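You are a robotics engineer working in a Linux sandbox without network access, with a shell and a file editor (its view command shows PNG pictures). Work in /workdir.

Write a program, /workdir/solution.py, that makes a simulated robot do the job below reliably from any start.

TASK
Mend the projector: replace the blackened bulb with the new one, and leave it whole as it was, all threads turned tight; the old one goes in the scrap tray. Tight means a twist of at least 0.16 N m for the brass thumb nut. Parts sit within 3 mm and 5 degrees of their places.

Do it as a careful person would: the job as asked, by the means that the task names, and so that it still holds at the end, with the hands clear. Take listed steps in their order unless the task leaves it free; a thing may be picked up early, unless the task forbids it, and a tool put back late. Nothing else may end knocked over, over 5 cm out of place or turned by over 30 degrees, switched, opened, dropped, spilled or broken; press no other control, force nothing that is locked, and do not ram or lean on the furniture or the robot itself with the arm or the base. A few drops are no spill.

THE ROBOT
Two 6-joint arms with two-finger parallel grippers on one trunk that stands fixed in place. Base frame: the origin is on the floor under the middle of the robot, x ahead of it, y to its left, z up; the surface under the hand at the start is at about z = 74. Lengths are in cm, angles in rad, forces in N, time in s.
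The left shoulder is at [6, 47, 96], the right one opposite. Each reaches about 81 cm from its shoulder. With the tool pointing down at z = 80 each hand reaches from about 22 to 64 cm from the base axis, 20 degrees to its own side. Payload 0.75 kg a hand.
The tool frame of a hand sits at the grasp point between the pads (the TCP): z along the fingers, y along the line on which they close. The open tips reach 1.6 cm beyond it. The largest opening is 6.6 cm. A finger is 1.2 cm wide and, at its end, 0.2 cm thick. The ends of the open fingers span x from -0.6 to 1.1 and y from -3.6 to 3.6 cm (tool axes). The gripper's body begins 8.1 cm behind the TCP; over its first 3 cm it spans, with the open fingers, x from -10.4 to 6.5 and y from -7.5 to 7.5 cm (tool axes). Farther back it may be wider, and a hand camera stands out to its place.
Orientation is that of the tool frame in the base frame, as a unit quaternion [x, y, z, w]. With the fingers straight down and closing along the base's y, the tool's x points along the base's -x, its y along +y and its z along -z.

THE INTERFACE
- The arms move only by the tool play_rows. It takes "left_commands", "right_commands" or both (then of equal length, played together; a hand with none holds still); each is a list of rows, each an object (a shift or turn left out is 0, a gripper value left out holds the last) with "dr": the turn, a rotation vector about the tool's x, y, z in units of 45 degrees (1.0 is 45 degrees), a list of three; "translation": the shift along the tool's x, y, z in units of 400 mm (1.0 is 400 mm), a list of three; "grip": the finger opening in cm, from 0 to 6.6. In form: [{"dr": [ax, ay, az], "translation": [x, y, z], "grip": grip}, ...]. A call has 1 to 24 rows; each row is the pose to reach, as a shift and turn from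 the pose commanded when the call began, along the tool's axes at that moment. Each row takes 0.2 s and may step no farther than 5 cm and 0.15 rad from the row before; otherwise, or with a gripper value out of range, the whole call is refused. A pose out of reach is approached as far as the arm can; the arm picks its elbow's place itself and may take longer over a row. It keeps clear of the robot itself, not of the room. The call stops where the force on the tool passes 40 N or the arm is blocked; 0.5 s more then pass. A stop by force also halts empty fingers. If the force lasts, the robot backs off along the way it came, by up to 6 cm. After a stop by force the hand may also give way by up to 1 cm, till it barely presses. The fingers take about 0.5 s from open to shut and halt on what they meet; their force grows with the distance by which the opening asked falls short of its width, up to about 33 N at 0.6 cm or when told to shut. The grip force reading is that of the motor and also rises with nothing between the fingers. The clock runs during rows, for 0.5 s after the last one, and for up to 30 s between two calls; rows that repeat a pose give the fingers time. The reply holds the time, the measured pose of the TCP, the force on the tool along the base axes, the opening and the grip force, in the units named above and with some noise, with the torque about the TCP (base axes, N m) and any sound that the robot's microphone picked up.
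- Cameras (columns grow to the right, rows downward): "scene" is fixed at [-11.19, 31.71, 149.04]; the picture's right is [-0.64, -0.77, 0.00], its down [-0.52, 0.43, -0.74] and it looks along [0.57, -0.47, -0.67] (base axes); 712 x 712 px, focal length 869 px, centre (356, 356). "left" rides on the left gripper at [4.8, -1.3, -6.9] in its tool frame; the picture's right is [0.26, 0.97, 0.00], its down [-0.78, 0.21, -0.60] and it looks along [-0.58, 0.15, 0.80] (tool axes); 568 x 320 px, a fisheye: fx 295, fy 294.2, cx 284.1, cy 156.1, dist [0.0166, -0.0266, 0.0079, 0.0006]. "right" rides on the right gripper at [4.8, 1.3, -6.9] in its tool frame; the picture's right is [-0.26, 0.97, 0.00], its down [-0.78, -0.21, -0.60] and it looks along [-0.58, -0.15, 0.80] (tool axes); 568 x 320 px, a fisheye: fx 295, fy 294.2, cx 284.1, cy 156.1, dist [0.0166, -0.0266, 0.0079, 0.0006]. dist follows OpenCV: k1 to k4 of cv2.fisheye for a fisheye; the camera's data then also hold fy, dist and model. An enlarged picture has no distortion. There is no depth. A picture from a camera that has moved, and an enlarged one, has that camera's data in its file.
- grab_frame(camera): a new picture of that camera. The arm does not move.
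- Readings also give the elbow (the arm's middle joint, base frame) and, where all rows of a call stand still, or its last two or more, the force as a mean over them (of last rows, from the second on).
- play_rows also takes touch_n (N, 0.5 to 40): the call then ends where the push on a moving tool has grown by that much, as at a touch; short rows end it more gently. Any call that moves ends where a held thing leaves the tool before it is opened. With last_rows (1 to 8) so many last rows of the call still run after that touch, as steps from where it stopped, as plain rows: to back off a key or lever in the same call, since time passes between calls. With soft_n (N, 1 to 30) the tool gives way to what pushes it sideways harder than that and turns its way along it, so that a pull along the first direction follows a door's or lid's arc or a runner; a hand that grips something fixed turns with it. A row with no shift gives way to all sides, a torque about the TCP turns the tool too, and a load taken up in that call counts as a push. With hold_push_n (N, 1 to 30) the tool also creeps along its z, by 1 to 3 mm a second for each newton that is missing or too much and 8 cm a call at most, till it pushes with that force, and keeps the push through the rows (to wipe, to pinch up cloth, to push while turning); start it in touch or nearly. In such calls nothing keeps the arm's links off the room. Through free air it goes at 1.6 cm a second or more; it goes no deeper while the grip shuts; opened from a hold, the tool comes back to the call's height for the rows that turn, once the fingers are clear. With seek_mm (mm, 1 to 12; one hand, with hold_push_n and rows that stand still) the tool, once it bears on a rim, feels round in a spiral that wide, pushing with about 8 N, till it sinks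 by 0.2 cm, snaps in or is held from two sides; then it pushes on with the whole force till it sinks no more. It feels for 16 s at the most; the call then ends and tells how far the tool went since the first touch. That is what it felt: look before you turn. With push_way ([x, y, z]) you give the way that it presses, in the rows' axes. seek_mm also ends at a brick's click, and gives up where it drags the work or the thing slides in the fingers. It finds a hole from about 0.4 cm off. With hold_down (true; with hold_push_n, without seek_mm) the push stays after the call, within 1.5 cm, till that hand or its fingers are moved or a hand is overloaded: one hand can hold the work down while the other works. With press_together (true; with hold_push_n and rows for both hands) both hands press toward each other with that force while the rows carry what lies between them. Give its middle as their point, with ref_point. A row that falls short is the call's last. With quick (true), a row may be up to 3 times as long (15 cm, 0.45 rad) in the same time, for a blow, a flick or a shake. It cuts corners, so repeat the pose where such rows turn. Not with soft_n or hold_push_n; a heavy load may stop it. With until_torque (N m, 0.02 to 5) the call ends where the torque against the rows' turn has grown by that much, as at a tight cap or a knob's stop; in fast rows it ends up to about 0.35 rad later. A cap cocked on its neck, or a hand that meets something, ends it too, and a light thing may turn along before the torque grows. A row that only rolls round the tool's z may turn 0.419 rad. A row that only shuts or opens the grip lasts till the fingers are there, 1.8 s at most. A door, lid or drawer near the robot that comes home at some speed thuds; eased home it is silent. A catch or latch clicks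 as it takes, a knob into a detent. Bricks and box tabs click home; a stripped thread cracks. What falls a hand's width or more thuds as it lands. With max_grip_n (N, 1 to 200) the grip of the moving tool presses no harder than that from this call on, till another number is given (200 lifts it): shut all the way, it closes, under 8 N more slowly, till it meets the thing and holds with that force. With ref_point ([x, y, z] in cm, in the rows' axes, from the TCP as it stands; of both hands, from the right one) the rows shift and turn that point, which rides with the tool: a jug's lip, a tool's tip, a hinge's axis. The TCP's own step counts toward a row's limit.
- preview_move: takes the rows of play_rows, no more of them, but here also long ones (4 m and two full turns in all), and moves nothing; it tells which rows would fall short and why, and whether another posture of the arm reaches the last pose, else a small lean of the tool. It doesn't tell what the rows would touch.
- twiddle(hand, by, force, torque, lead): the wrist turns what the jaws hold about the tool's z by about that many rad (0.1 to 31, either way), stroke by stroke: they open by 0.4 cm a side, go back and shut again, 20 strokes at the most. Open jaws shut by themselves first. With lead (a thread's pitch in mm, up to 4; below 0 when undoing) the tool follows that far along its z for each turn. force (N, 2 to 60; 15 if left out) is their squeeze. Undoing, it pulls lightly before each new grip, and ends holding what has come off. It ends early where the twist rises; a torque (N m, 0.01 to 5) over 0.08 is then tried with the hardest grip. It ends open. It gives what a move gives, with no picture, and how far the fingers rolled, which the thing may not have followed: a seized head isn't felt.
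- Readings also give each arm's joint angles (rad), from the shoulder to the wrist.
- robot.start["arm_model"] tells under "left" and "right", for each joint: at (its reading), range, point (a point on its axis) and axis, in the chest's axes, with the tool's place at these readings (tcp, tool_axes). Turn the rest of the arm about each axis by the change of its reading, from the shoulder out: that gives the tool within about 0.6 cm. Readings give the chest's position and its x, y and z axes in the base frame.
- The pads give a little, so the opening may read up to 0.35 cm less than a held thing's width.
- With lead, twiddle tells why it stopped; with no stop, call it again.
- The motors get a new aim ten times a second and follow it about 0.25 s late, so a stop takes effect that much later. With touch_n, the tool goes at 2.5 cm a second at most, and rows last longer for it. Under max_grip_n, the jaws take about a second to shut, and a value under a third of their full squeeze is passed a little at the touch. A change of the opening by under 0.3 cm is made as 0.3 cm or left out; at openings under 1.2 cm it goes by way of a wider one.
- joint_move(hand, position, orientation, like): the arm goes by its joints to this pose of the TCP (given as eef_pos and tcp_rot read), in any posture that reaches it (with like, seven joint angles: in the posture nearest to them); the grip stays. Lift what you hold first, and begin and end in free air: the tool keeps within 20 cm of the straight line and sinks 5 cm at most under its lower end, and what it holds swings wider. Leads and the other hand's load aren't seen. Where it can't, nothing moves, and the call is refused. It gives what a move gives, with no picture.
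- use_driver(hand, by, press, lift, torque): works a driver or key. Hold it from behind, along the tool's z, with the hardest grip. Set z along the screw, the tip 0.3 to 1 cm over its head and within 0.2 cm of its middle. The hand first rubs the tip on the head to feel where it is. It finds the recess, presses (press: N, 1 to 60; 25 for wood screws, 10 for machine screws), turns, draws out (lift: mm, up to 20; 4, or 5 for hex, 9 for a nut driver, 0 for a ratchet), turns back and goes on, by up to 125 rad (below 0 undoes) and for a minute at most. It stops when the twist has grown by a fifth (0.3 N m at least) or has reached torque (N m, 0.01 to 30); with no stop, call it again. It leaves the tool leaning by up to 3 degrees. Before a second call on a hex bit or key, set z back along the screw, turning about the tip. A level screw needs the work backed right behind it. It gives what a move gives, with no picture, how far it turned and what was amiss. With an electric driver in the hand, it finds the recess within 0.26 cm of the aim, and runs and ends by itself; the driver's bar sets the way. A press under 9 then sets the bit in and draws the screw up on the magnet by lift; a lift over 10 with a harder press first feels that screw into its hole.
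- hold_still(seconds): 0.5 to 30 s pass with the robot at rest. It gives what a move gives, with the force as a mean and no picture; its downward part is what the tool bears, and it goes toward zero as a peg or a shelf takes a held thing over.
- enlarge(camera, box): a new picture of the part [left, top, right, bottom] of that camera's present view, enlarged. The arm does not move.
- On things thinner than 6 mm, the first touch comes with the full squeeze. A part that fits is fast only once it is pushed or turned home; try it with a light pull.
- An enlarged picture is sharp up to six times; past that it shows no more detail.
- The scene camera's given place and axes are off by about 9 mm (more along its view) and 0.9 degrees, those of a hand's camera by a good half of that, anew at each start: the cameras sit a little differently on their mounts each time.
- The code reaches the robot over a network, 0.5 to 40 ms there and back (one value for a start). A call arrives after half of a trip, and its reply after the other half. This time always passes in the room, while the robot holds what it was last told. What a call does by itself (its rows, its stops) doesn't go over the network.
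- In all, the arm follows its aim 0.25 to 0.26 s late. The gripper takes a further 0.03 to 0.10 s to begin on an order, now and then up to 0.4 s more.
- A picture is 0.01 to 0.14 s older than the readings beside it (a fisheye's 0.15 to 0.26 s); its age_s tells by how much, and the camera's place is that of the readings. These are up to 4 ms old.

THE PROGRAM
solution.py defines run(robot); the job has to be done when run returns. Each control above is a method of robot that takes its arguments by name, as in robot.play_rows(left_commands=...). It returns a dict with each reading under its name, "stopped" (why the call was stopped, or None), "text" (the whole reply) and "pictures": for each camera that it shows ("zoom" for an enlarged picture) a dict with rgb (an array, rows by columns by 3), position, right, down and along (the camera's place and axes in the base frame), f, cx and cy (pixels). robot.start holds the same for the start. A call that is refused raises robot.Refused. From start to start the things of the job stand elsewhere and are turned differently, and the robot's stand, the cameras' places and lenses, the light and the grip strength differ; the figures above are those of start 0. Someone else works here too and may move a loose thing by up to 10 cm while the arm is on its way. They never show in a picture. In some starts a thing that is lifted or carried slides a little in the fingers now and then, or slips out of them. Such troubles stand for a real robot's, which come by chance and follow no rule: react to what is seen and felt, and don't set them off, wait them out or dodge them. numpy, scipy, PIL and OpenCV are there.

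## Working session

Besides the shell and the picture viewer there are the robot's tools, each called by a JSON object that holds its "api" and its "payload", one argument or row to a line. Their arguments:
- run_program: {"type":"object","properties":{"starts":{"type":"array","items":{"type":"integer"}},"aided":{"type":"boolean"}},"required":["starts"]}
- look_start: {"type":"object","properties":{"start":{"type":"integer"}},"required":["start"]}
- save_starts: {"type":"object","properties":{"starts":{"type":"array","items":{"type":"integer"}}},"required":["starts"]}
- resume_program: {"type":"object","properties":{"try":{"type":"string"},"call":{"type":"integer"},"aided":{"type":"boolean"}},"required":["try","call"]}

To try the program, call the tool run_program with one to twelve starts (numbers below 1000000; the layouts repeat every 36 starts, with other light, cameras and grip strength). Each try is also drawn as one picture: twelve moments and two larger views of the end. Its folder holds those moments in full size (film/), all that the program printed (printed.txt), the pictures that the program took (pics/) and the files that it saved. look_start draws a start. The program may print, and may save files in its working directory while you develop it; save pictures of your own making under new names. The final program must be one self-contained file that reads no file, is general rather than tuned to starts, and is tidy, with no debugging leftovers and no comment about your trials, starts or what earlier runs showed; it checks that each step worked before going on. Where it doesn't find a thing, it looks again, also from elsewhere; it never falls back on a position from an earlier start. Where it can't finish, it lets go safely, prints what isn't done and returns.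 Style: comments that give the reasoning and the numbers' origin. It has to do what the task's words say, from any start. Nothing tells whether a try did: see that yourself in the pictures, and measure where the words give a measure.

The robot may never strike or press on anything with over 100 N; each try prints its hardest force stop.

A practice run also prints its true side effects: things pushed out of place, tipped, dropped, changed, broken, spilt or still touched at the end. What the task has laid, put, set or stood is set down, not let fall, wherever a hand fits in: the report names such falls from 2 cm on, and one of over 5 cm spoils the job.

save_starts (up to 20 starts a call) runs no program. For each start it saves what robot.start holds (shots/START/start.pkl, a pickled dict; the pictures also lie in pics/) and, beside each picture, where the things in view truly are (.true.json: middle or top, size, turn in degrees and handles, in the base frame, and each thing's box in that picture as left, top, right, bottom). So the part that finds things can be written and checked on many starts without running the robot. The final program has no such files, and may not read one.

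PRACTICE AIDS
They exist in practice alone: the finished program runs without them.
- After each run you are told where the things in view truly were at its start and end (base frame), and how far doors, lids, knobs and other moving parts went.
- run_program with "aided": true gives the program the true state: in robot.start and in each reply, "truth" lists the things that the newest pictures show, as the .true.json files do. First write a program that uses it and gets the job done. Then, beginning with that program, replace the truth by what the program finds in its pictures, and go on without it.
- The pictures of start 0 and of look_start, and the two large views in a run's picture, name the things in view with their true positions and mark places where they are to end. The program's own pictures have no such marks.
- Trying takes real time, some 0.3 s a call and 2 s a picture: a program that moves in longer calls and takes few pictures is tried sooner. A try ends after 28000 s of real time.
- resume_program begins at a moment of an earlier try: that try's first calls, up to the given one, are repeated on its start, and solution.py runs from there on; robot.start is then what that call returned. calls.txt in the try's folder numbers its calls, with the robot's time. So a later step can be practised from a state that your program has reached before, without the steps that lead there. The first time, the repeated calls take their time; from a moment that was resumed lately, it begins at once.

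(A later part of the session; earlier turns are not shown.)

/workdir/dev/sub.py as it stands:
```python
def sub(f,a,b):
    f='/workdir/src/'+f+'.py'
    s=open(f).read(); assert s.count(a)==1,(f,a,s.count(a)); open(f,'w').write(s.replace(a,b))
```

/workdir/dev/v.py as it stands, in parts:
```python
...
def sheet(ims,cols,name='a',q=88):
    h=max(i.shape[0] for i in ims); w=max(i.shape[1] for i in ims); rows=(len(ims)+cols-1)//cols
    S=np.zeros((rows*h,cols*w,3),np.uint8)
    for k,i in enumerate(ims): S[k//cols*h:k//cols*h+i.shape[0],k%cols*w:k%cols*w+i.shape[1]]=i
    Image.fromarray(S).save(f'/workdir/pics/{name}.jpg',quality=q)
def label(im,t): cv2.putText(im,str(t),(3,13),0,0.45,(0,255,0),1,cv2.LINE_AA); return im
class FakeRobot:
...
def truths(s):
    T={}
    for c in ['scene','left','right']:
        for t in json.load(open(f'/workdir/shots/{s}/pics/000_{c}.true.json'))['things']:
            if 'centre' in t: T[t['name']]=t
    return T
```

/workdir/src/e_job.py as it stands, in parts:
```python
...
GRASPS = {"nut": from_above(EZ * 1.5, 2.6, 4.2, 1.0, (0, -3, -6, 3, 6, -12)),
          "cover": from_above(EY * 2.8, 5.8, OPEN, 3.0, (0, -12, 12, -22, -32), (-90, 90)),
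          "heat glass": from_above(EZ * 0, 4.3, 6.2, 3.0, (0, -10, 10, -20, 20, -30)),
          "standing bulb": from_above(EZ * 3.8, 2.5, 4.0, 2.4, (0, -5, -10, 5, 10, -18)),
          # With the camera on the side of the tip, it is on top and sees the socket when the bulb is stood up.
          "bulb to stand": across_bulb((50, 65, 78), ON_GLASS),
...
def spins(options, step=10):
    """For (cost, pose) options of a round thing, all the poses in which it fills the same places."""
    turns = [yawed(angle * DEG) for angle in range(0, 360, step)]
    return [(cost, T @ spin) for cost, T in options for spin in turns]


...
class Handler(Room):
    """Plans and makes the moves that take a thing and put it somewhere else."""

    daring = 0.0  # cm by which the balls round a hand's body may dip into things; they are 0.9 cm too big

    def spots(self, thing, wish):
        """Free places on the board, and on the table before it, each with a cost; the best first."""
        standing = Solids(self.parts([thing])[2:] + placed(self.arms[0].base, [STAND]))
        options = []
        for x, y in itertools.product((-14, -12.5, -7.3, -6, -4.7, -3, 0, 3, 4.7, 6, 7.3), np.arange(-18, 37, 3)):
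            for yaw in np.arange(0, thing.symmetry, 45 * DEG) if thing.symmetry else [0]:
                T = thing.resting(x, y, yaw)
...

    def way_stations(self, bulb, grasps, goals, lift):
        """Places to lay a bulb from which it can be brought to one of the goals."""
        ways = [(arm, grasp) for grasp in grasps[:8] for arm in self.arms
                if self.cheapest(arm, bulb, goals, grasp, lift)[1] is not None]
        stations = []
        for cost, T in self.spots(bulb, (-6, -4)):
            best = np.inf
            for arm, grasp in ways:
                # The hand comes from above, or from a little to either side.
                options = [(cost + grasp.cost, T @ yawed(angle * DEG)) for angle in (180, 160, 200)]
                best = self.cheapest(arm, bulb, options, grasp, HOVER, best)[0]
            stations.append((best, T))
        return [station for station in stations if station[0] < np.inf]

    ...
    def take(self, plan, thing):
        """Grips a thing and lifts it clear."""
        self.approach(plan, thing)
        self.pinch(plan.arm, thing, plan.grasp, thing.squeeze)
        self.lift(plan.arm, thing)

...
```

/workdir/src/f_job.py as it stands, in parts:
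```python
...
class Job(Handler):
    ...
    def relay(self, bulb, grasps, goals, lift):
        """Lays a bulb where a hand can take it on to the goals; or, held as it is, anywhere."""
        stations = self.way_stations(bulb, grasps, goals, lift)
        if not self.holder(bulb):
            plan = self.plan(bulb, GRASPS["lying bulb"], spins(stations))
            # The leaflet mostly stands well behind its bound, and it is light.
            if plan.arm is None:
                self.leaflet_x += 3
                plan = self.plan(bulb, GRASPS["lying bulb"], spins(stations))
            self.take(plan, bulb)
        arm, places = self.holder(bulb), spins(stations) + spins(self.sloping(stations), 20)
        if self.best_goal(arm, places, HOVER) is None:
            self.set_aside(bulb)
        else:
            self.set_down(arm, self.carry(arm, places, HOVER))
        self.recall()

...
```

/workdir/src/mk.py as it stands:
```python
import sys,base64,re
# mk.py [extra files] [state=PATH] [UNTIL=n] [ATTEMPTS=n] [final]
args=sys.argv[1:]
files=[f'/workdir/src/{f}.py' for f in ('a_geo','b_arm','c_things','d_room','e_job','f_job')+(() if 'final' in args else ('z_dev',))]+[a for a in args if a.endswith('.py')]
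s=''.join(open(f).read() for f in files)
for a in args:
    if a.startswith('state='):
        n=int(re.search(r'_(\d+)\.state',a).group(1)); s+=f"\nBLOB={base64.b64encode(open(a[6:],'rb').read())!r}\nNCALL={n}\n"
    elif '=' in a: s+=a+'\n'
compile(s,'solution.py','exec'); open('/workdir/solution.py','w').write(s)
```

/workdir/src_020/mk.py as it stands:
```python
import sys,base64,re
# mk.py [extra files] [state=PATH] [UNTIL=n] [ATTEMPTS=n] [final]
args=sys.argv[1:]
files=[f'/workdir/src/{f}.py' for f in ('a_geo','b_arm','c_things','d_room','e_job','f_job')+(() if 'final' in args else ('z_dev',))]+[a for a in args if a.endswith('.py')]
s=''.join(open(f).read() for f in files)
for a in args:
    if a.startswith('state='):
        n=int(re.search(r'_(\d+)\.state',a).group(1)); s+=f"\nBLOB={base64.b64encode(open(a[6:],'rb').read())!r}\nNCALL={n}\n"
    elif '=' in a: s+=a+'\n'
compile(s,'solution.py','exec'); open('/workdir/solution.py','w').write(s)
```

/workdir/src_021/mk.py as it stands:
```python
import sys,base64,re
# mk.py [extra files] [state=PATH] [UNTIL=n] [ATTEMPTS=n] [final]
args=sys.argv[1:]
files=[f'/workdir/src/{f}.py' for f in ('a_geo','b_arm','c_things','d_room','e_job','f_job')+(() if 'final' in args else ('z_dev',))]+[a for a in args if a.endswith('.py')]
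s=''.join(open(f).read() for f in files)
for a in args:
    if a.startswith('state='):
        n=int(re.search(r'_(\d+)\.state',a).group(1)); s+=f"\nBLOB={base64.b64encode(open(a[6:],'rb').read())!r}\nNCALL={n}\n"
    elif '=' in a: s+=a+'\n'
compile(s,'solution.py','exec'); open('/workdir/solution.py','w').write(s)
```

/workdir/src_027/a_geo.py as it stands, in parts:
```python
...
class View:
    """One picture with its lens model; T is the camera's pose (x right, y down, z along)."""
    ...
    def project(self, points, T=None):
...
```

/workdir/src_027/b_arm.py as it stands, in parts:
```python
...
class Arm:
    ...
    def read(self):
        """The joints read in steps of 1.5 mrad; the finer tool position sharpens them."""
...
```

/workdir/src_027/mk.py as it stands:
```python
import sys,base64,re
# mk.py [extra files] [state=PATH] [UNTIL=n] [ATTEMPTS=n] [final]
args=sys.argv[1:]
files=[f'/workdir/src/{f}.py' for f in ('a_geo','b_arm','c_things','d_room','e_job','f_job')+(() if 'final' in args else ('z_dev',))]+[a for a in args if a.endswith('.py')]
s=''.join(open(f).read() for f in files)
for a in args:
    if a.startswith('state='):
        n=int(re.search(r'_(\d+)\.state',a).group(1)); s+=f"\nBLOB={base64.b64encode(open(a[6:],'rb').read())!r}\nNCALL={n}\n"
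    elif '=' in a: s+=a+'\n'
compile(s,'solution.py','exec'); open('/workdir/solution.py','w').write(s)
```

```bash
cd /workdir; cat > /tmp/e1.py <<'EOF'
exec(open('dev/sub.py').read())
sub('f_job','''            plan = self.plan(bulb, GRASPS["lying bulb"], spins(stations))
            # The leaflet mostly stands well behind its bound, and it is light.
            if plan.arm is None:
                self.leaflet_x += 3
                plan = self.plan(bulb, GRASPS["lying bulb"], spins(stations))
            self.take(plan, bulb)
''','''            self.take(self.plan_boldly(bulb, GRASPS["lying bulb"], spins(stations)), bulb)
''')
sub('e_job','''    def way_stations(self''','''    def plan_boldly(self, *task):
        """Cuts the margins step by step till there is a plan. The balls round a hand's body are about
        1 cm too big, and the leaflet mostly stands well behind its bound."""
        plan = self.plan(*task)
        while plan.arm is None and self.daring < 1.4:
            self.daring += 0.5
            self.leaflet_x += 1
            plan = self.plan(*task)
        self.daring = 0.0
        return plan

    def way_stations(self''')
sub('e_job','''daring = 0.0  # cm by which the balls round a hand's body may dip into things; they are 0.9 cm too big''','''daring = 0.0  # cm by which the balls round an arm may dip into things''')
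EOF
python3 /tmp/e1.py; python3 src/mk.py; (OMP_NUM_THREADS=1 python3 dev/k.py 2,3 > /tmp/k23.txt 2>&1; OMP_NUM_THREADS=1 python3 dev/k.py 4,5,6 move > /tmp/kmove.txt 2>&1) > /dev/null 2>&1 &
sleep 500; cut -c1-170 /tmp/k23.txt | sed 's/nut:L>.*hea:L>([-0-9,]*)//; s/hea:L cov:L nut:L//'
```

```text
0/2 17s  old:L>(-0,-18) new:L>(-7,-6) new:R new:L 
1/2 12s  old:L>(-0,-18) new:R new:L 
2/2 15s  old:L>(2,-16) new:R>(-7,-6) new:R new:L 
3/2 13s  old:L>(-0,-18) new:L new:L 
4/2 17s  old:L>(-14,-6) old:R>(-0,-18) new:R new:L 
5/2 11s  old:L>(-9,-14) new:R new:L 
6/2 22s nut:R>(-14,9) cov:L>(5,30) hea:L>(-6,30) old:R>(-0,-18) new:R>(-14,-3) new:R new:R hea:L cov:L nut:R
7/2 22s  old:L>(-8,-15) new:R>(-14,-3) new:L new:L 
8/2 33s  old:L>(-12,36) old:L>(-13,-6) old:R>(5,-18) new:R>(-7,-9) new:R new:L 
9/2 11s  old:L>(-0,-18) new:L new:L 
10/2 12s  old:L>(-8,-15) new:R new:L 
11/2 29s  old:L>(-14,-3) old:R>(-9,-14) new:R>(-13,-3) new:L new:L 
12/2 25s  old:L>(-7,-16) new:R>(-13,-3) new:L new:L 
13/2 20s  old:L>(-3,-18) old:R>(8,-15) new:R new:L 
14/2 19s  old:L>(-14,-6) old:R>(-1,-18) new:L new:L 
15/2 21s  old:L>(-0,-18) new:L>(-7,-6) new:R new:L 
16/2 14s  old:L>(-0,-18) new:R new:L 
17/2 11s  old:L>(-0,-18) new:R new:L 
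18/2 35s  old:L>(-14,-12) old:R>(2,-19) new:L>(-14,0) new:L new:L 
19/2 21s  old:L>(-0,-18) new:L>(-12,-3) new:L new:L 
20/2 19s  old:L>(3,-19) new:L>(-7,-9) new:R new:L 
21/2 11s  old:L>(-0,-18) new:R new:L 
22/2 37s  old:L>(-12,-9) old:L>(6,-15) new:L>(-12,-3) new:L new:L 
23/2 13s  old:L>(-0,-18) new:L new:L 
24/2 12s  old:L>(-5,-18) new:R new:L 
25/2 26s  old:L>(-0,-18) new:R>(-13,-6) new:L new:L 
26/2 32s  old:L>(-12,36) old:L>(-7,-9) old:R>(-0,-18) new:R>(-7,-6) new:R new:L 
27/2 35s  old:L>(-13,-9) old:R>(2,-17) new:R>(-12,-3) new:L new:L 
28/2 13s  old:L>(1,-20) new:R new:L 
29/2 18s  old:L>(-0,-18) new:L>(-7,-6) new:R new:L 
30/2 15s  old:L>(8,-14) new:L new:L 
31/2 23s  old:L>(7,-16) new:L>(-13,-3) new:L new:L 
32/2 12s  old:L>(-8,-15) new:L new:L 
33/2 12s  old:L>(-9,-14) new:R new:L 
34/2 22s  old:L>(4,-16) new:L>(-14,-3) new:L new:L 
35/2 19s  old:L>(-0,-18) new:L>(-14,-3) new:L new:L 
0/3 21s  old:L>(-12,36) old:L>(-0,-18) new:R new:L 
1/3 28s  old:L>(-12,36) old:L>(-0,-18) new:R>(-7,-6) new:R new:L 
2/3 17s  old:L>(2,-16) new:R>(-7,-9) new:R new:L 
3/3 23s  old:L>(-0,-18) new:L>(-14,-6) new:L new:L 
4/3 18s  old:L>(-14,-6) old:R>(-0,-18) new:R new:L 
5/3 24s  old:L>(-9,-14) new:R>(-13,0) new:L new:L 
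6/3 17s nut:R>(-14,9) cov:L>(5,30) hea:L>(-6,30) old:L>(-13,-12) old:R>(-0,-18) new:R new:L hea:L cov:L nut:R
7/3 12s  old:L>(-8,-15) new:R new:L 
8/3 29s  old:L>(-12,36) old:L>(-13,-6) old:R>(5,-18) new:R new:L 
9/3 12s  old:L>(-0,-18) new:R new:L 
10/3 23s  old:L>(-8,-15) new:R>(-13,0) new:L new:L 
11/3 33s  old:L>(-14,-3) old:R>(-9,-14) new:R>(-13,-3) new:L new:L 
12/3 27s  old:L>(-7,-16) new:R>(-14,-6) new:L new:L 
```

```bash
cd /workdir; cat > /tmp/a.py <<'EOF'
exec(open('/workdir/dev/v.py').read())
ims=[]
for s in list(range(36))+[55,91,127,163]:
    o=np.array(truths(s)['brass thumb nut']['centre'])*[1,1,0]
    if o[0]<45: continue
    p=FakeRobot(s).start['pictures']['scene']; v=View(p)
    X,Y=np.meshgrid(np.arange(-26,12,0.2),np.arange(-30,45,0.3)); P=np.c_[X.ravel(),Y.ravel(),np.full(X.size,74.)]+o
    uv=v.project(P).reshape(*X.shape,2).astype(np.float32)
    im=cv2.remap((255*(p['rgb']/255.)**0.6).astype(np.uint8),uv[...,0],uv[...,1],cv2.INTER_LINEAR)[::-1].copy()
    im[:,60]=(0,255,255); ims.append(label(im,s))
sheet(ims,8); print(len(ims))
EOF
OMP_NUM_THREADS=1 python3 /tmp/a.py
```

```text
12
```

View /workdir/pics/a.jpg

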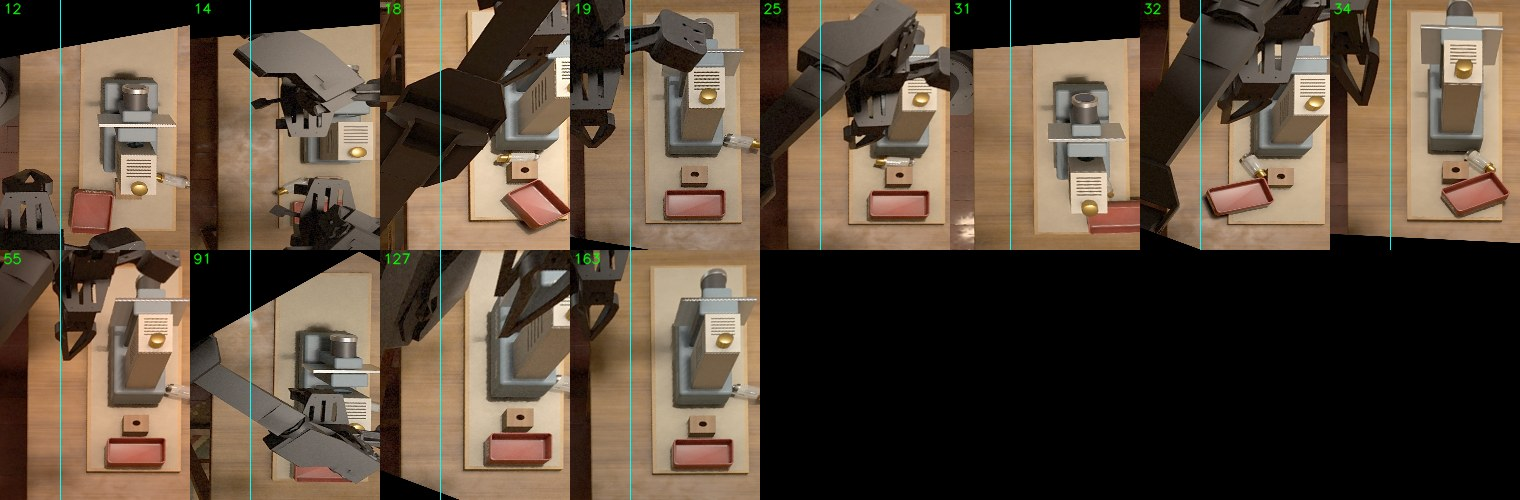

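{"api": "run_program", "payload": {
  "starts": [112,118,120,121,122,126,127,133,135,116,134,119],
  "aided": true
}}

```text
start 112: the program ran to its end; ended at 1482 s after 830 calls; force stops 0; side effects: none; picture: runs/030_start112/film.png
truly, at the start (base frame, cm): louvred cover middle [41.7, 2.9, 84.3], turned -90.0 degrees; new bulb middle [34.5, -9.2, 76.3], turned -111.0 degrees; brass thumb nut middle [41.7, 0.1, 89.9], turned -90.0 degrees; scrap tray top [41.7, -17.8, 75.4], turned -90.0 degrees; projector middle [41.7, 9.9, 82.6], turned -90.0 degrees; scrap tray middle [41.7, -17.8, 76.1], turned -90.0 degrees; short lap board middle [41.7, 8.5, 75.4], turned -90.0 degrees; projector leaflet middle [65.0, -1.9, 87.3], turned -90.0 degrees
truly, at the end (base frame, cm): louvred cover middle [40.7, 2.7, 84.3], turned -93.0 degrees; brass thumb nut middle [40.6, 0.0, 89.9], turned -115.0 degrees; blackened bulb middle [41.8, -17.2, 76.7], turned -90.0 degrees; scrap tray top [41.9, -17.8, 75.4], turned -90.0 degrees
Could not set the heat glass aside: stopped in row 9 (left hand): the held thing left the tool
Could not stand the new bulb in the socket: stopped in row 7 (right hand): the held thing left the tool
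The projector is mended.

start 118: the program ran to its end; ended at 1323 s after 718 calls; force stops 0; side effects: none; picture: runs/030_start118/film.png
truly, at the start (base frame, cm): louvred cover middle [41.7, 2.9, 84.3], turned -90.0 degrees; new bulb middle [38.9, -5.5, 76.3], turned 108.0 degrees; brass thumb nut middle [41.7, 0.1, 89.9], turned -90.0 degrees; scrap tray top [34.0, -14.7, 75.4], turned -117.0 degrees; scrap tray middle [34.0, -14.7, 76.1], turned -117.0 degrees; projector middle [41.7, 9.9, 82.6], turned -90.0 degrees; short lap board middle [41.7, 8.5, 75.4], turned -90.0 degrees
truly, at the end (base frame, cm): louvred cover middle [41.5, 2.9, 84.3], turned -91.0 degrees; brass thumb nut middle [41.4, 0.0, 89.9], turned -128.0 degrees; blackened bulb middle [34.1, -14.7, 76.7], turned 42.0 degrees; scrap tray top [34.2, -14.7, 75.4], turned -117.0 degrees
Could not stand the new bulb in the socket: the new bulb is not where it was
The projector is mended.

start 120: the program ran to its end; ended at 1206 s after 654 calls; force stops 0; side effects: none; picture: runs/030_start120/film.png
truly, at the start (base frame, cm): louvred cover middle [46.7, 7.9, 84.3], turned -90.0 degrees; new bulb middle [55.0, -1.9, 76.2], turned -106.0 degrees; brass thumb nut middle [46.7, 5.1, 89.9], turned -90.0 degrees; scrap tray top [39.8, -11.0, 75.4], turned 176.0 degrees; projector middle [46.7, 14.9, 82.6], turned -90.0 degrees; scrap tray middle [39.8, -11.0, 76.1], turned 176.0 degrees; short lap board middle [46.7, 13.5, 75.4], turned -90.0 degrees
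truly, at the end (base frame, cm): louvred cover middle [46.4, 7.7, 84.3], turned -91.0 degrees; brass thumb nut middle [61.9, -3.7, 75.3], turned 78.0 degrees; blackened bulb middle [40.4, -11.0, 76.7], turned 16.0 degrees; scrap tray top [39.9, -11.1, 75.4], turned 176.0 degrees
Could not unscrew the nut: stopped in row 8 (left hand): the held thing left the tool
Could not unscrew the nut: the fingers shut to 0.0 cm on the nut
Could not put the nut on the stud: neither hand can get at the nut
Could not put the nut on the stud: neither hand can get at the nut
Could not put the nut on the stud: neither hand can get at the nut
Could not put the nut on the stud: neither hand can get at the nut
Could not put the nut on the stud: neither hand can get at the nut
Not done: put the nut on the stud; turn the nut tight.

start 121: the program ran to its end; ended at 1266 s after 686 calls; force stops 0; side effects: none; picture: runs/030_start121/film.png
truly, at the start (base frame, cm): louvred cover middle [41.7, 2.9, 84.3], turned -90.0 degrees; new bulb middle [34.0, -7.2, 76.2], turned 60.0 degrees; brass thumb nut middle [41.7, 0.1, 89.9], turned -90.0 degrees; scrap tray top [50.2, -14.7, 75.4], turned -58.0 degrees; projector middle [41.7, 9.9, 82.6], turned -90.0 degrees; short lap board middle [41.7, 8.5, 75.4], turned -90.0 degrees; scrap tray middle [50.2, -14.7, 76.1], turned -58.0 degrees; projector leaflet middle [71.3, 7.2, 87.3], turned -86.0 degrees
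truly, at the end (base frame, cm): louvred cover middle [40.8, 2.9, 84.3], turned -93.0 degrees; brass thumb nut middle [40.6, 0.1, 89.9], turned -115.0 degrees; blackened bulb middle [50.6, -14.4, 76.7], turned -58.0 degrees; scrap tray top [50.3, -14.7, 75.4], turned -58.0 degrees
The projector is mended.

start 122: the program ran to its end; ended at 1479 s after 779 calls; force stops 0; side effects: none; picture: runs/030_start122/film.png
truly, at the start (base frame, cm): louvred cover middle [46.7, 7.9, 84.3], turned -90.0 degrees; new bulb middle [39.8, -4.8, 76.3], turned -57.0 degrees; brass thumb nut middle [46.7, 5.1, 89.9], turned -90.0 degrees; scrap tray top [45.4, -12.7, 75.4], turned 91.0 degrees; scrap tray middle [45.4, -12.7, 76.1], turned 91.0 degrees; projector middle [46.7, 14.9, 82.6], turned -90.0 degrees; short lap board middle [46.7, 13.5, 75.4], turned -90.0 degrees
truly, at the end (base frame, cm): louvred cover middle [45.3, 7.6, 84.3], turned -95.0 degrees; brass thumb nut middle [45.2, 4.9, 89.9], turned -41.0 degrees; blackened bulb middle [46.0, -12.5, 76.7], turned 90.0 degrees; scrap tray top [45.5, -12.7, 75.4], turned 91.0 degrees
Could not unscrew the nut: the nut is not where it was
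Could not put the nut on the stud: the nut is not where it was
Could not turn the nut tight: the nut is not where it was
The projector is mended.

start 126: the program ran to its end; ended at 1376 s after 743 calls; force stops 0; side effects: none; picture: runs/030_start126/film.png
truly, at the start (base frame, cm): louvred cover middle [51.7, 12.9, 84.3], turned -90.0 degrees; new bulb middle [50.8, 4.3, 76.2], turned -91.0 degrees; brass thumb nut middle [51.7, 10.1, 89.9], turned -90.0 degrees; scrap tray top [54.2, -9.1, 75.4], turned 33.0 degrees; scrap tray middle [54.2, -9.1, 76.1], turned 33.0 degrees; projector middle [51.7, 19.9, 82.6], turned -90.0 degrees; short lap board middle [51.7, 18.5, 75.4], turned -90.0 degrees
truly, at the end (base frame, cm): louvred cover middle [51.3, 12.7, 84.3], turned -92.0 degrees; brass thumb nut middle [51.2, 9.9, 89.9], turned -148.0 degrees; blackened bulb middle [54.0, -9.4, 76.7], turned -147.0 degrees; scrap tray top [54.4, -9.1, 75.4], turned 33.0 degrees
The projector is mended.

start 127: the program ran to its end; ended at 1418 s after 780 calls; force stops 0; side effects: none; picture: runs/030_start127/film.png
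truly, at the start (base frame, cm): louvred cover middle [51.7, 12.9, 84.3], turned -90.0 degrees; new bulb middle [61.1, 10.3, 76.2], turned 70.0 degrees; brass thumb nut middle [51.7, 10.1, 89.9], turned -90.0 degrees; scrap tray top [51.7, -7.8, 75.4], turned -90.0 degrees; projector middle [51.7, 19.9, 82.6], turned -90.0 degrees; scrap tray middle [51.7, -7.8, 76.1], turned -90.0 degrees; short lap board middle [51.7, 18.5, 75.4], turned -90.0 degrees
truly, at the end (base frame, cm): louvred cover middle [51.2, 12.8, 84.3], turned -92.0 degrees; brass thumb nut middle [51.0, 10.0, 89.9], turned 165.0 degrees; blackened bulb middle [51.8, -7.8, 76.7], turned -111.0 degrees; scrap tray top [51.7, -7.6, 75.4], turned -90.0 degrees
Could not press the new bulb home: the fingers met something 0.5 cm short of the new bulb
Could not put the nut on the stud: stopped in row 7 (left hand): the held thing left the tool
The projector is mended.

start 133: the program ran to its end; ended at 1998 s after 1261 calls; force stops 0; side effects: none; picture: runs/030_start133/film.png
truly, at the start (base frame, cm): louvred cover middle [46.7, 12.9, 84.3], turned -90.0 degrees; new bulb middle [46.0, 4.5, 76.2], turned -96.0 degrees; brass thumb nut middle [46.7, 10.1, 89.9], turned -90.0 degrees; scrap tray top [46.7, -7.8, 75.4], turned -90.0 degrees; scrap tray middle [46.7, -7.8, 76.1], turned -90.0 degrees; projector middle [46.7, 19.9, 82.6], turned -90.0 degrees; short lap board middle [46.7, 18.5, 75.4], turned -90.0 degrees
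truly, at the end (base frame, cm): louvred cover middle [46.7, 12.7, 84.3], turned -91.0 degrees; new bulb middle [31.3, 14.3, 75.3], turned -175.0 degrees; brass thumb nut middle [40.7, 46.3, 75.7], turned -126.0 degrees; scrap tray top [46.8, -8.4, 75.4], turned -90.0 degrees; projector middle [46.7, 19.7, 82.6], turned -91.0 degrees
Could not stand the new bulb in the socket: the new bulb is not where it was
Could not put the nut on the stud: the nut does not go into its seat
Could not put the nut on the stud: the nut does not go into its seat
Could not put the nut on the stud: the nut does not go into its seat
Could not put the nut on the stud: the nut does not go into its seat
Could not put the nut on the stud: the nut does not go into its seat
Not done: put the nut on the stud; turn the nut tight.

start 135: the program ran to its end; ended at 1377 s after 739 calls; force stops 0; side effects: none; picture: runs/030_start135/film.png
truly, at the start (base frame, cm): louvred cover middle [41.7, 2.9, 84.3], turned -90.0 degrees; new bulb middle [50.6, -8.8, 76.2], turned -26.0 degrees; brass thumb nut middle [41.7, 0.1, 89.9], turned -90.0 degrees; scrap tray top [43.3, -17.0, 75.4], turned 109.0 degrees; projector middle [41.7, 9.9, 82.6], turned -90.0 degrees; scrap tray middle [43.3, -17.0, 76.1], turned 109.0 degrees; short lap board middle [41.7, 8.5, 75.4], turned -90.0 degrees
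truly, at the end (base frame, cm): louvred cover middle [40.8, 2.9, 84.3], turned -93.0 degrees; brass thumb nut middle [40.7, 0.0, 89.9], turned -76.0 degrees; blackened bulb middle [43.6, -17.7, 76.7], turned -71.0 degrees; scrap tray top [43.4, -17.0, 75.4], turned 109.0 degrees
Could not pull the old bulb: the fingers met something 0.5 cm short of the old bulb
The projector is mended.

start 116: the program ran to its end; ended at 1529 s after 777 calls; force stops 0; side effects: blown bulb broken; picture: runs/030_start116/film.png
truly, at the start (base frame, cm): louvred cover middle [36.7, 2.9, 84.3], turned -90.0 degrees; new bulb middle [31.4, -11.1, 76.3], turned -22.0 degrees; brass thumb nut middle [36.7, 0.1, 89.9], turned -90.0 degrees; scrap tray top [41.9, -17.6, 75.4], turned -78.0 degrees; scrap tray middle [41.9, -17.6, 76.1], turned -78.0 degrees; projector middle [36.7, 9.9, 82.6], turned -90.0 degrees; short lap board middle [36.7, 8.5, 75.4], turned -90.0 degrees; projector leaflet middle [64.9, 2.3, 87.3], turned -102.0 degrees
truly, at the end (base frame, cm): louvred cover middle [36.6, 2.9, 84.3], turned -91.0 degrees; brass thumb nut middle [36.5, 0.1, 89.9], turned 113.0 degrees; scrap tray top [42.0, -17.6, 75.4], turned -78.0 degrees
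Could not stand the new bulb in the socket: the new bulb is not where it was
The projector is mended.

start 134: the program ran to its end; ended at 1322 s after 550 calls; force stops 0; side effects: none; picture: runs/030_start134/film.png
truly, at the start (base frame, cm): louvred cover middle [36.7, 2.9, 84.3], turned -90.0 degrees; new bulb middle [41.8, -4.7, 76.2], turned 77.0 degrees; brass thumb nut middle [36.7, 0.1, 89.9], turned -90.0 degrees; scrap tray top [36.7, -17.8, 75.4], turned -90.0 degrees; scrap tray middle [36.7, -17.8, 76.1], turned -90.0 degrees; projector middle [36.7, 9.9, 82.6], turned -90.0 degrees; short lap board middle [36.7, 8.5, 75.4], turned -90.0 degrees; projector leaflet middle [63.2, -5.1, 87.3], turned -81.0 degrees
truly, at the end (base frame, cm): green heat glass middle [31.0, 30.0, 79.3], turned -1.0 degrees; louvred cover middle [41.8, 33.0, 79.9], turned 90.0 degrees; new bulb middle [36.4, -17.8, 76.6], turned 91.0 degrees; brass thumb nut middle [30.7, 36.2, 75.7], turned -21.0 degrees; blackened bulb middle [16.7, 31.7, 75.3], turned -34.0 degrees; scrap tray top [36.7, -17.8, 75.4], turned -90.0 degrees; scrap tray middle [36.7, -17.8, 76.1], turned -90.0 degrees
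Could not lay the old bulb in the tray: the old bulb is not where it was
Could not find the old bulb: the left arm fell short of [-22.1  39.6  92.2]
Could not find the old bulb: the old bulb is nowhere to be seen
Could not find the old bulb: the left arm fell short of [-22.1  39.6  92.2]
Could not lay the old bulb in the tray: the old bulb is nowhere to be seen
Could not find the old bulb: the old bulb is nowhere to be seen
Could not find the old bulb: the old bulb is nowhere to be seen
Not done: find the old bulb; lay the old bulb in the tray; stand the new bulb in the socket; press the new bulb home; put the heat glass back; put the cover back; put the nut on the stud; turn the nut tight.

start 119: the program ran to its end; ended at 1441 s after 752 calls; force stops 0; side effects: none; picture: runs/030_start119/film.png
truly, at the start (base frame, cm): louvred cover middle [41.7, 7.9, 84.3], turned -90.0 degrees; new bulb middle [46.3, -3.5, 76.3], turned -11.0 degrees; brass thumb nut middle [41.7, 5.1, 89.9], turned -90.0 degrees; scrap tray top [33.0, -8.5, 75.4], turned 102.0 degrees; scrap tray middle [33.0, -8.5, 76.1], turned 102.0 degrees; projector middle [41.7, 14.9, 82.6], turned -90.0 degrees; short lap board middle [41.7, 13.5, 75.4], turned -90.0 degrees
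truly, at the end (base frame, cm): louvred cover middle [41.4, 7.8, 84.3], turned -91.0 degrees; brass thumb nut middle [41.4, 5.0, 89.9], turned -136.0 degrees; blackened bulb middle [33.2, -8.2, 76.7], turned 104.0 degrees; scrap tray top [33.1, -8.5, 75.4], turned 102.0 degrees; projector middle [41.6, 14.8, 82.6], turned -91.0 degrees
The projector is mended.
```

```bash
cd /workdir; grep -c . /tmp/k23.txt /tmp/kmove.txt; grep -h "\[" /tmp/k23.txt /tmp/kmove.txt | sed 's/nut:L>.*hea:L>([-0-9,]*)//; s/hea:L cov:L nut:L//' | cut -c1-170; grep -n "=====\|TROUBLE" runs/030_start116/trace.txt | head -14; cat dev/t.sh
```

```text
/tmp/k23.txt:72
/tmp/kmove.txt:108
25/4 FAIL 174s  old:L>(-0,-18) [stand the new : neither hand can get at the new bulb] [stand the new : neither hand can get at the new bulb] [stand the new : neither hand
18/5 FAIL 77s  old:L>(-14,-12) old:R>(2,-19) [stand the new : neither hand can get at the new bulb] [stand the new : neither hand can get at the new bulb] [stand the new 
19/5 FAIL 64s  old:L>(-0,-18) [stand the new : neither hand can get at the new bulb] [stand the new : neither hand can get at the new bulb] [stand the new : neither hand 
1:[0 0s] ===== 0 calibrate the arms on the projector
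32:[43 94s] ===== 1 find the tray and the new bulb
49:[47 101s] ===== 2 unscrew the nut
122:[170 366s] ===== 3 set the nut aside
127:[185 390s] ===== 4 set the cover aside
141:[221 454s] ===== 5 set the heat glass aside
155:[255 509s] ===== 6 pull the old bulb
176:[290 576s] ===== 7 lay the old bulb in the tray
394:[395 850s] ===== 8 stand the new bulb in the socket
399:[397 863s] TROUBLE the new bulb is not where it was
400:[400 867s] ===== 1 find the new bulb
428:[407 887s] ===== 8 stand the new bulb in the socket
445:[450 955s] ===== 9 press the new bulb home
461:[479 1004s] ===== 10 put the heat glass back
#!/bin/bash
# t.sh RUN FROM TO [EXCLUDE] : trace lines by call number
awk -v a=$2 -v b=$3 '{n=substr($1,2)+0; if (n>=a && n<=b) print}' /workdir/runs/$1/trace.txt | grep -Ev "${4:-seated}" | sed -E 's/  +/ /g; s/\[ /[/g; s/ \]/]/g; s/^\[([0-9]+) [0-9]+s\]/\1/; s/TRUE //; s/([^0-9])0\.([0-9])/\1.\2/g; s/ d \[[^]]*\] \[[^]]*\]//' | cut -c1-${W:-150}
```

```bash
cd /workdir; dev/t.sh 030_start116 290 396 "seated|NO " | head -70
```

```text
290 ===== 7 lay the old bulb in the tray
292 travel right [-9.94 -47.64 105.57] q [-.08 -.5 2.05 .09 1.59 .04] err [-.11 .03 -.08] .1s
296 travel left [-11. 38.21 81.09] q [-.07 .51 2.2 .52 1.34 2.37] err [.11 .01 -.08] 3.2s
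302 advance left [-11. 38.21 77.79] short .93 F [-2. 1.8 7.2] err [.02 .02 .93]
305 heard: crash
308 travel left [-16.82 38.92 92.25] q [.53 -.58 2.55 -.05 1.16 .02] err [.11 .08 .06] .1s
309 match old bulb OK 23 34 .65 [496.2 993.9 -6000.7] y115 t106 err [-501.74 -965.78 6076.94]
309 match old bulb OK 39 69 .51 [496.2 993.9 -6000.7] y115 t106 err [-494.83 -954.87 6076.98]
309 search old bulb False [-12.19 36.31 75.25] 2.7s 
310 travel left [-15.56 32.21 92.25] q [.78 -.37 2.42 -.04 1.1 1.66] err [-.05 .24 -.14] .1s
311 search old bulb False [-12.19 36.31 75.25] 2.7s 
313 travel left [-10.43 41.32 92.25] q [.29 -.37 2.41 -.04 1.1 -1.64] err [-0. -.12 -.01] .1s
314 search old bulb False [-12.19 36.31 75.25] 2.8s 
315 travel left [-13.49 35.84 93.25] q [.58 -.4 2.4 -.05 1.15 .01] err [.12 .13 -.04] .1s
316 search old bulb False [-9. 33. 76.25] 3.0s 
317 travel left [-12.43 25.05 93.25] q [.89 -.13 2.16 -.05 1.12 .02] err [-.11 -.03 -.08] .1s
318 search old bulb False [-9. 21. 76.25] 2.9s 
319 travel left [6.41 28.36 93.25] q [.48 .27 1.65 -.04 1.23 1.54] err [-.08 -.13 -.14] .1s
320 search old bulb False [9. 33. 76.25] 3.0s 
321 travel left [4.54 23.89 93.25] q [.6 .28 1.62 -.05 1.24 .01] err [-.06 -0. -.03] .1s
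322 search old bulb False [9. 21. 76.25] 2.6s 
323 travel left [-11.61 12.63 93.25] q [1.08 .2 1.75 -.05 1.2 .02] err [.01 .03 -.35] .1s
324 match old bulb OK 24 40 .48 [496.2 993.9 -6000.7] y115 t106 err [-500.83 -975.47 6076.96]
324 search old bulb False [-9. 8. 76.25] 2.6s 
325 travel left [5.2 11.7 93.25] q [.8 .56 1.18 -.04 1.41 .01] err [-.14 -.08 -0.] .1s
326 search old bulb False [9. 8. 76.25] 2.5s 
327 travel left [-9.87 48.6 105.77] q [-.08 -.49 2.03 -.03 1.59 -.07] err [-.01 -.01 .18] .1s
328 travel right [-11.55 -10.66 93.25] q [1.06 .23 1.71 .06 1.21 .13] err [.05 -.28 -.28] .1s
330 match old bulb OK 23 37 .45 
330 search old bulb False [-9. -6. 76.25] 2.6s 
331 travel right [5.26 -9.77 93.25] q [.78 .6 1.1 .08 1.44 .11] err [-.12 .2 .14] .1s
332 search old bulb False [9. -6. 76.25] 2.6s 
333 travel right [-12.26 -22.19 93.25] q [.9 -.08 2.1 .08 1.11 .13] err [.05 .01 -.14] .1s
334 match old bulb OK 37 56 .85 
334 search old bulb True [-9. -18. 76.25] 2.5s [-5.77 -11.04 76.25] rot [-55.6 76.97 55.61]
334 plan old bulb 4.7 2.8s ('right', 'lean 75', array([.1 , -.3 , .25]))
335 travel right [-6.54 -8.56 81.14] q [1.14 .68 1.46 -.3 1.26 .23] err [-.12 -.13 -.06] .1s
336 match old bulb OK 29 49 .72 
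339 match old bulb OK 31 44 .64 
348 advance right [-6.02 -9.7 77.41] short .01 F [1.3 .8 2.3] err [.32 -.11 .15]
349 pinch old bulb 2.42 pad in thing [-.04 -.66 .19]
352 travel right [4.51 -17.7 81.64] q [.72 .43 1.84 -.14 .64 -2.33] err [-.06 .15 .27] .1s
355 travel right [1.31 -20.78 92.] q [.65 .25 1.7 .08 1.17 .11] err [.12 .2 .23] .1s
356 search tray False [5.48 -17.49 75.] 1.0s 
357 travel right [8. -22.16 92.] q [.54 .4 1.48 .08 1.26 -1.4] err [-.1 -.01 .19] .1s
358 match tray OK 31 45 .63 [5.2 -17.7 76.1] y-78 t0 err [-.36 .3 -.13]
358 match tray OK 27 37 .60 [5.2 -17.7 76.1] y-78 t0 err [-.12 -.8 -.12]
358 match tray OK 29 44 .63 [5.2 -17.7 76.1] y-78 t0 err [-.36 .31 -.12]
358 search tray False [5.48 -17.49 75.] 1.0s 
360 travel right [1.51 -13.96 92.] q [.77 .4 1.48 .07 1.26 1.63] err [.02 -.02 -.05] .1s
361 search tray False [5.48 -17.49 75.] .9s 
362 travel right [4.67 -21.07 92.] q [.6 .33 1.58 .08 1.22 .11] err [0. .07 -.05] .1s
363 match tray OK 24 25 .73 [5.2 -17.7 76.1] y-78 t0 err [-.89 -.19 .02]
363 match tray OK 20 24 .69 [5.2 -17.7 76.1] y-78 t0 err [-.31 -.06 .01]
363 search tray False [9. -18. 75.] 1.0s 
364 travel right [-9.94 -47.64 105.57] q [-.09 -.51 2.05 .1 1.59 .03] err [-.15 .11 .32] .1s
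366 travel left [7.2 2.05 90.78] q [.89 .77 .92 -.04 1.26 -.74] err [-.19 -.11 -.2] .1s
367 match tray OK 36 55 .96 [5.2 -17.7 76.1] y-78 t0 err [.18 -.45 -.01]
367 match tray OK 35 55 .90 [5.2 -17.7 76.1] y-78 t0 err [.17 -.23 0.]
367 match tray OK 36 55 .96 [5.2 -17.7 76.1] y-78 t0 err [.18 -.46 -.02]
367 search tray True [9. -6. 75.] 1.2s [5.38 -18.15 74.99] rot [.04 .03 101.68]
369 travel left [-9.87 48.6 105.77] q [-.08 -.49 2.03 -.03 1.6 -.07] err [-.13 -.04 .04] .1s
371 travel right [4.41 -18.36 81.78] q [.71 .42 1.86 -.15 .63 -2.33] err [.11 -.12 .02] .1s
379 advance right [4.41 -18.36 76.98] short .89 F [-.4 0. 7.2] err [.06 .26 .88]
385 travel right [1.18 -21.41 92.] q [.65 .26 1.72 .08 1.17 .11] err [-.37 .35 -.64] .1s
386 match tray OK 49 60 .93 [5.2 -17.7 76.1] y-78 t0 err [-.22 .1 -.19]
386 match tray OK 37 60 .60 [5.2 -17.7 76.1] y-78 t0 err [1.9 .55 -.15]
386 match tray OK 53 60 .84 [5.2 -17.7 76.1] y-78 t0 err [-.49 .06 -.24]
386 search tray True [5.38 -18.15 75.] 1.2s [4.98 -17.6 74.81] rot [.07 .01 102.03]
387 travel right [1.26 -21.16 93.65] q [.65 .22 1.69 .08 1.22 .12] err [.01 -.03 .06] .1s
```

```bash
cd /workdir; grep "===== 7" runs/030_start134/trace.txt | head -1; dev/t.sh 030_start134 280 600 "seated|NO |push" | head -60
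```

```text
[289 580s] ===== 7 lay the old bulb in the tray
281 advance left [-.14 3.92 87.12] short -.35 F [1.3 -2.1 1.8] err [.02 .11 -.36]
282 pinch old bulb 2.35 pad in thing [.01 .12 1.04]
285 heard: pop
289 ===== 7 lay the old bulb in the tray
291 travel right [-9.88 -47.69 105.94] q [-.08 -.5 2.05 .08 1.55 -.05] err [-.09 -.06 -.04] .1s
294 travel left [-10.52 37.78 80.47] q [-.07 .5 2.21 .56 1.31 -.19] err [-.01 -.09 .03] 2.8s
304 advance left [-10.52 37.78 77.17] short .20 F [1.9 2. 7.2] err [.17 -.09 .2]
309 travel left [-16.64 38.81 92.25] q [.53 -.57 2.55 -.05 1.16 .09] err [.1 .19 -.06] .1s
310 search old bulb False [-12.03 36.18 75.25] 2.5s 
311 travel left [-15.42 32.09 92.25] q [.79 -.36 2.42 -.04 1.11 1.72] err [-.21 .2 -.18] .1s
312 match old bulb OK 59 69 .86 [-16.9 41.4 75.3] y137 t90 err [-.14 -.17 -.11]
312 match old bulb OK 59 69 .86 [-16.9 41.4 75.3] y137 t90 err [-.14 -.17 -.11]
312 search old bulb True [-12.03 36.18 75.25] 2.6s [-17.04 41.23 75.19] rot [-36.77 84.47 36.75]
312 plan old bulb inf 1.6s None
312 plan old bulb 11.2 1.9s ('left', 'lean 67', array([.17, .06, 2.22]))
315 travel left [-13.09 43.06 80.05] q [.1 .25 2.37 .11 1.04 -2.48] err [.42 -.29 .03] .1s
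316 TROUBLE the old bulb is not where it was
320 ===== 1 find the old bulb
323 TROUBLE the left arm fell short of [-22.1 39.6 92.2]
327 ===== 1 find the old bulb
328 travel left [-22.09 39.61 92.25] q [.71 -.78 2.63 -.04 1.33 1.] err [.03 .28 .73] .1s
329 search old bulb False [-17.04 41.23 75.25] 3.0s 
330 travel left [-19.87 36.74 92.25] q [.77 -.62 2.57 -.03 1.2 1.83] err [.15 -.15 .24] .1s
331 search old bulb False [-17.04 41.23 75.25] 3.0s 
333 travel left [-15.91 46.42 92.25] q [.06 -.64 2.58 -.04 1.19 -1.67] err [.04 -.03 .23] .1s
334 search old bulb False [-17.04 41.23 75.25] 3.0s 
336 travel left [-13.48 35.85 93.25] q [.57 -.41 2.41 -.03 1.16 .07] err [.04 .13 .05] .1s
337 search old bulb False [-9. 33. 76.25] 2.7s 
338 travel left [-12.42 25.06 93.25] q [.89 -.13 2.16 -.04 1.13 .08] err [-.04 .04 -.16] .1s
339 search old bulb False [-9. 21. 76.25] 2.7s 
340 travel left [6.41 28.37 93.25] q [.48 .27 1.65 -.03 1.25 1.59] err [-.24 -.2 -.09] .1s
341 match old bulb OK 31 55 .61 [-20. 31.6 75.3] y-34 t90 err [19.29 3.76 .95]
341 search old bulb False [9. 33. 76.25] 2.8s 
342 travel left [4.55 23.89 93.25] q [.59 .29 1.62 -.04 1.25 .08] err [.04 -.02 .02] .1s
343 search old bulb False [9. 21. 76.25] 2.2s 
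344 travel left [-11.6 12.63 93.25] q [1.07 .2 1.76 -.04 1.2 .06] err [.18 .15 -.39] .1s
345 match old bulb OK 22 37 .48 [-20. 31.6 75.3] y-34 t90 err [15.45 -13.88 .96]
345 search old bulb False [-9. 8. 76.25] 2.4s 
346 travel left [5.2 11.71 93.25] q [.79 .56 1.18 -.04 1.41 .08] err [-.05 -.01 .09] .1s
347 search old bulb False [9. 8. 76.25] 2.6s 
348 travel left [-9.8 48.62 105.7] q [-.06 -.49 2.03 -.03 1.6 .01] err [.13 -.19 .12] .1s
349 travel right [-11.54 -10.66 93.25] q [1.08 .22 1.72 .04 1.17 .05] err [-.02 -.19 -.1] .1s
351 match old bulb OK 25 38 .75 
351 match old bulb OK 23 34 .69 
351 match old bulb OK 22 37 .77 
351 search old bulb False [-9. -6. 76.25] 2.4s 
352 travel right [5.26 -9.77 93.25] q [.79 .58 1.13 .07 1.39 .02] err [-.27 .01 .02] .1s
353 match old bulb OK 20 30 .68 [-20. 31.6 75.3] y-34 t90 err [22.74 -33.06 .94]
353 match old bulb OK 25 35 .74 [-20. 31.6 75.3] y-34 t90 err [19.41 -34.87 .93]
353 match old bulb OK 20 33 .61 [-20. 31.6 75.3] y-34 t90 err [23.38 -33.51 .95]
353 match old bulb OK 21 30 .65 [-20. 31.6 75.3] y-34 t90 err [22.8 -33.09 .95]
353 search old bulb False [9. -6. 76.25] 2.3s 
354 travel right [-12.26 -22.19 93.25] q [.91 -.08 2.11 .06 1.07 .04] err [.21 .1 -.11] .1s
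355 match old bulb OK 40 65 .60 [-20. 31.6 75.3] y-34 t90 err [24.31 -36.59 .94]
355 match old bulb OK 40 69 .56 [-20. 31.6 75.3] y-34 t90 err [24.5 -36.62 .96]
355 match old bulb OK 26 41 .51 [-20. 31.6 75.3] y-34 t90 err [21.77 -36.14 .93]
355 match old bulb OK 23 39 .45 [-20. 31.6 75.3] y-34 t90 err [21.35 -37.36 .93]
355 search old bulb False [-9. -18. 76.25] 2.6s 
356 travel right [4.66 -21.06 93.25] q [.62 .31 1.58 .07 1.21 .03] err [-.21 .11 -.05] .1s
357 search old bulb False [9. -18. 76.25] 2.8s 
```

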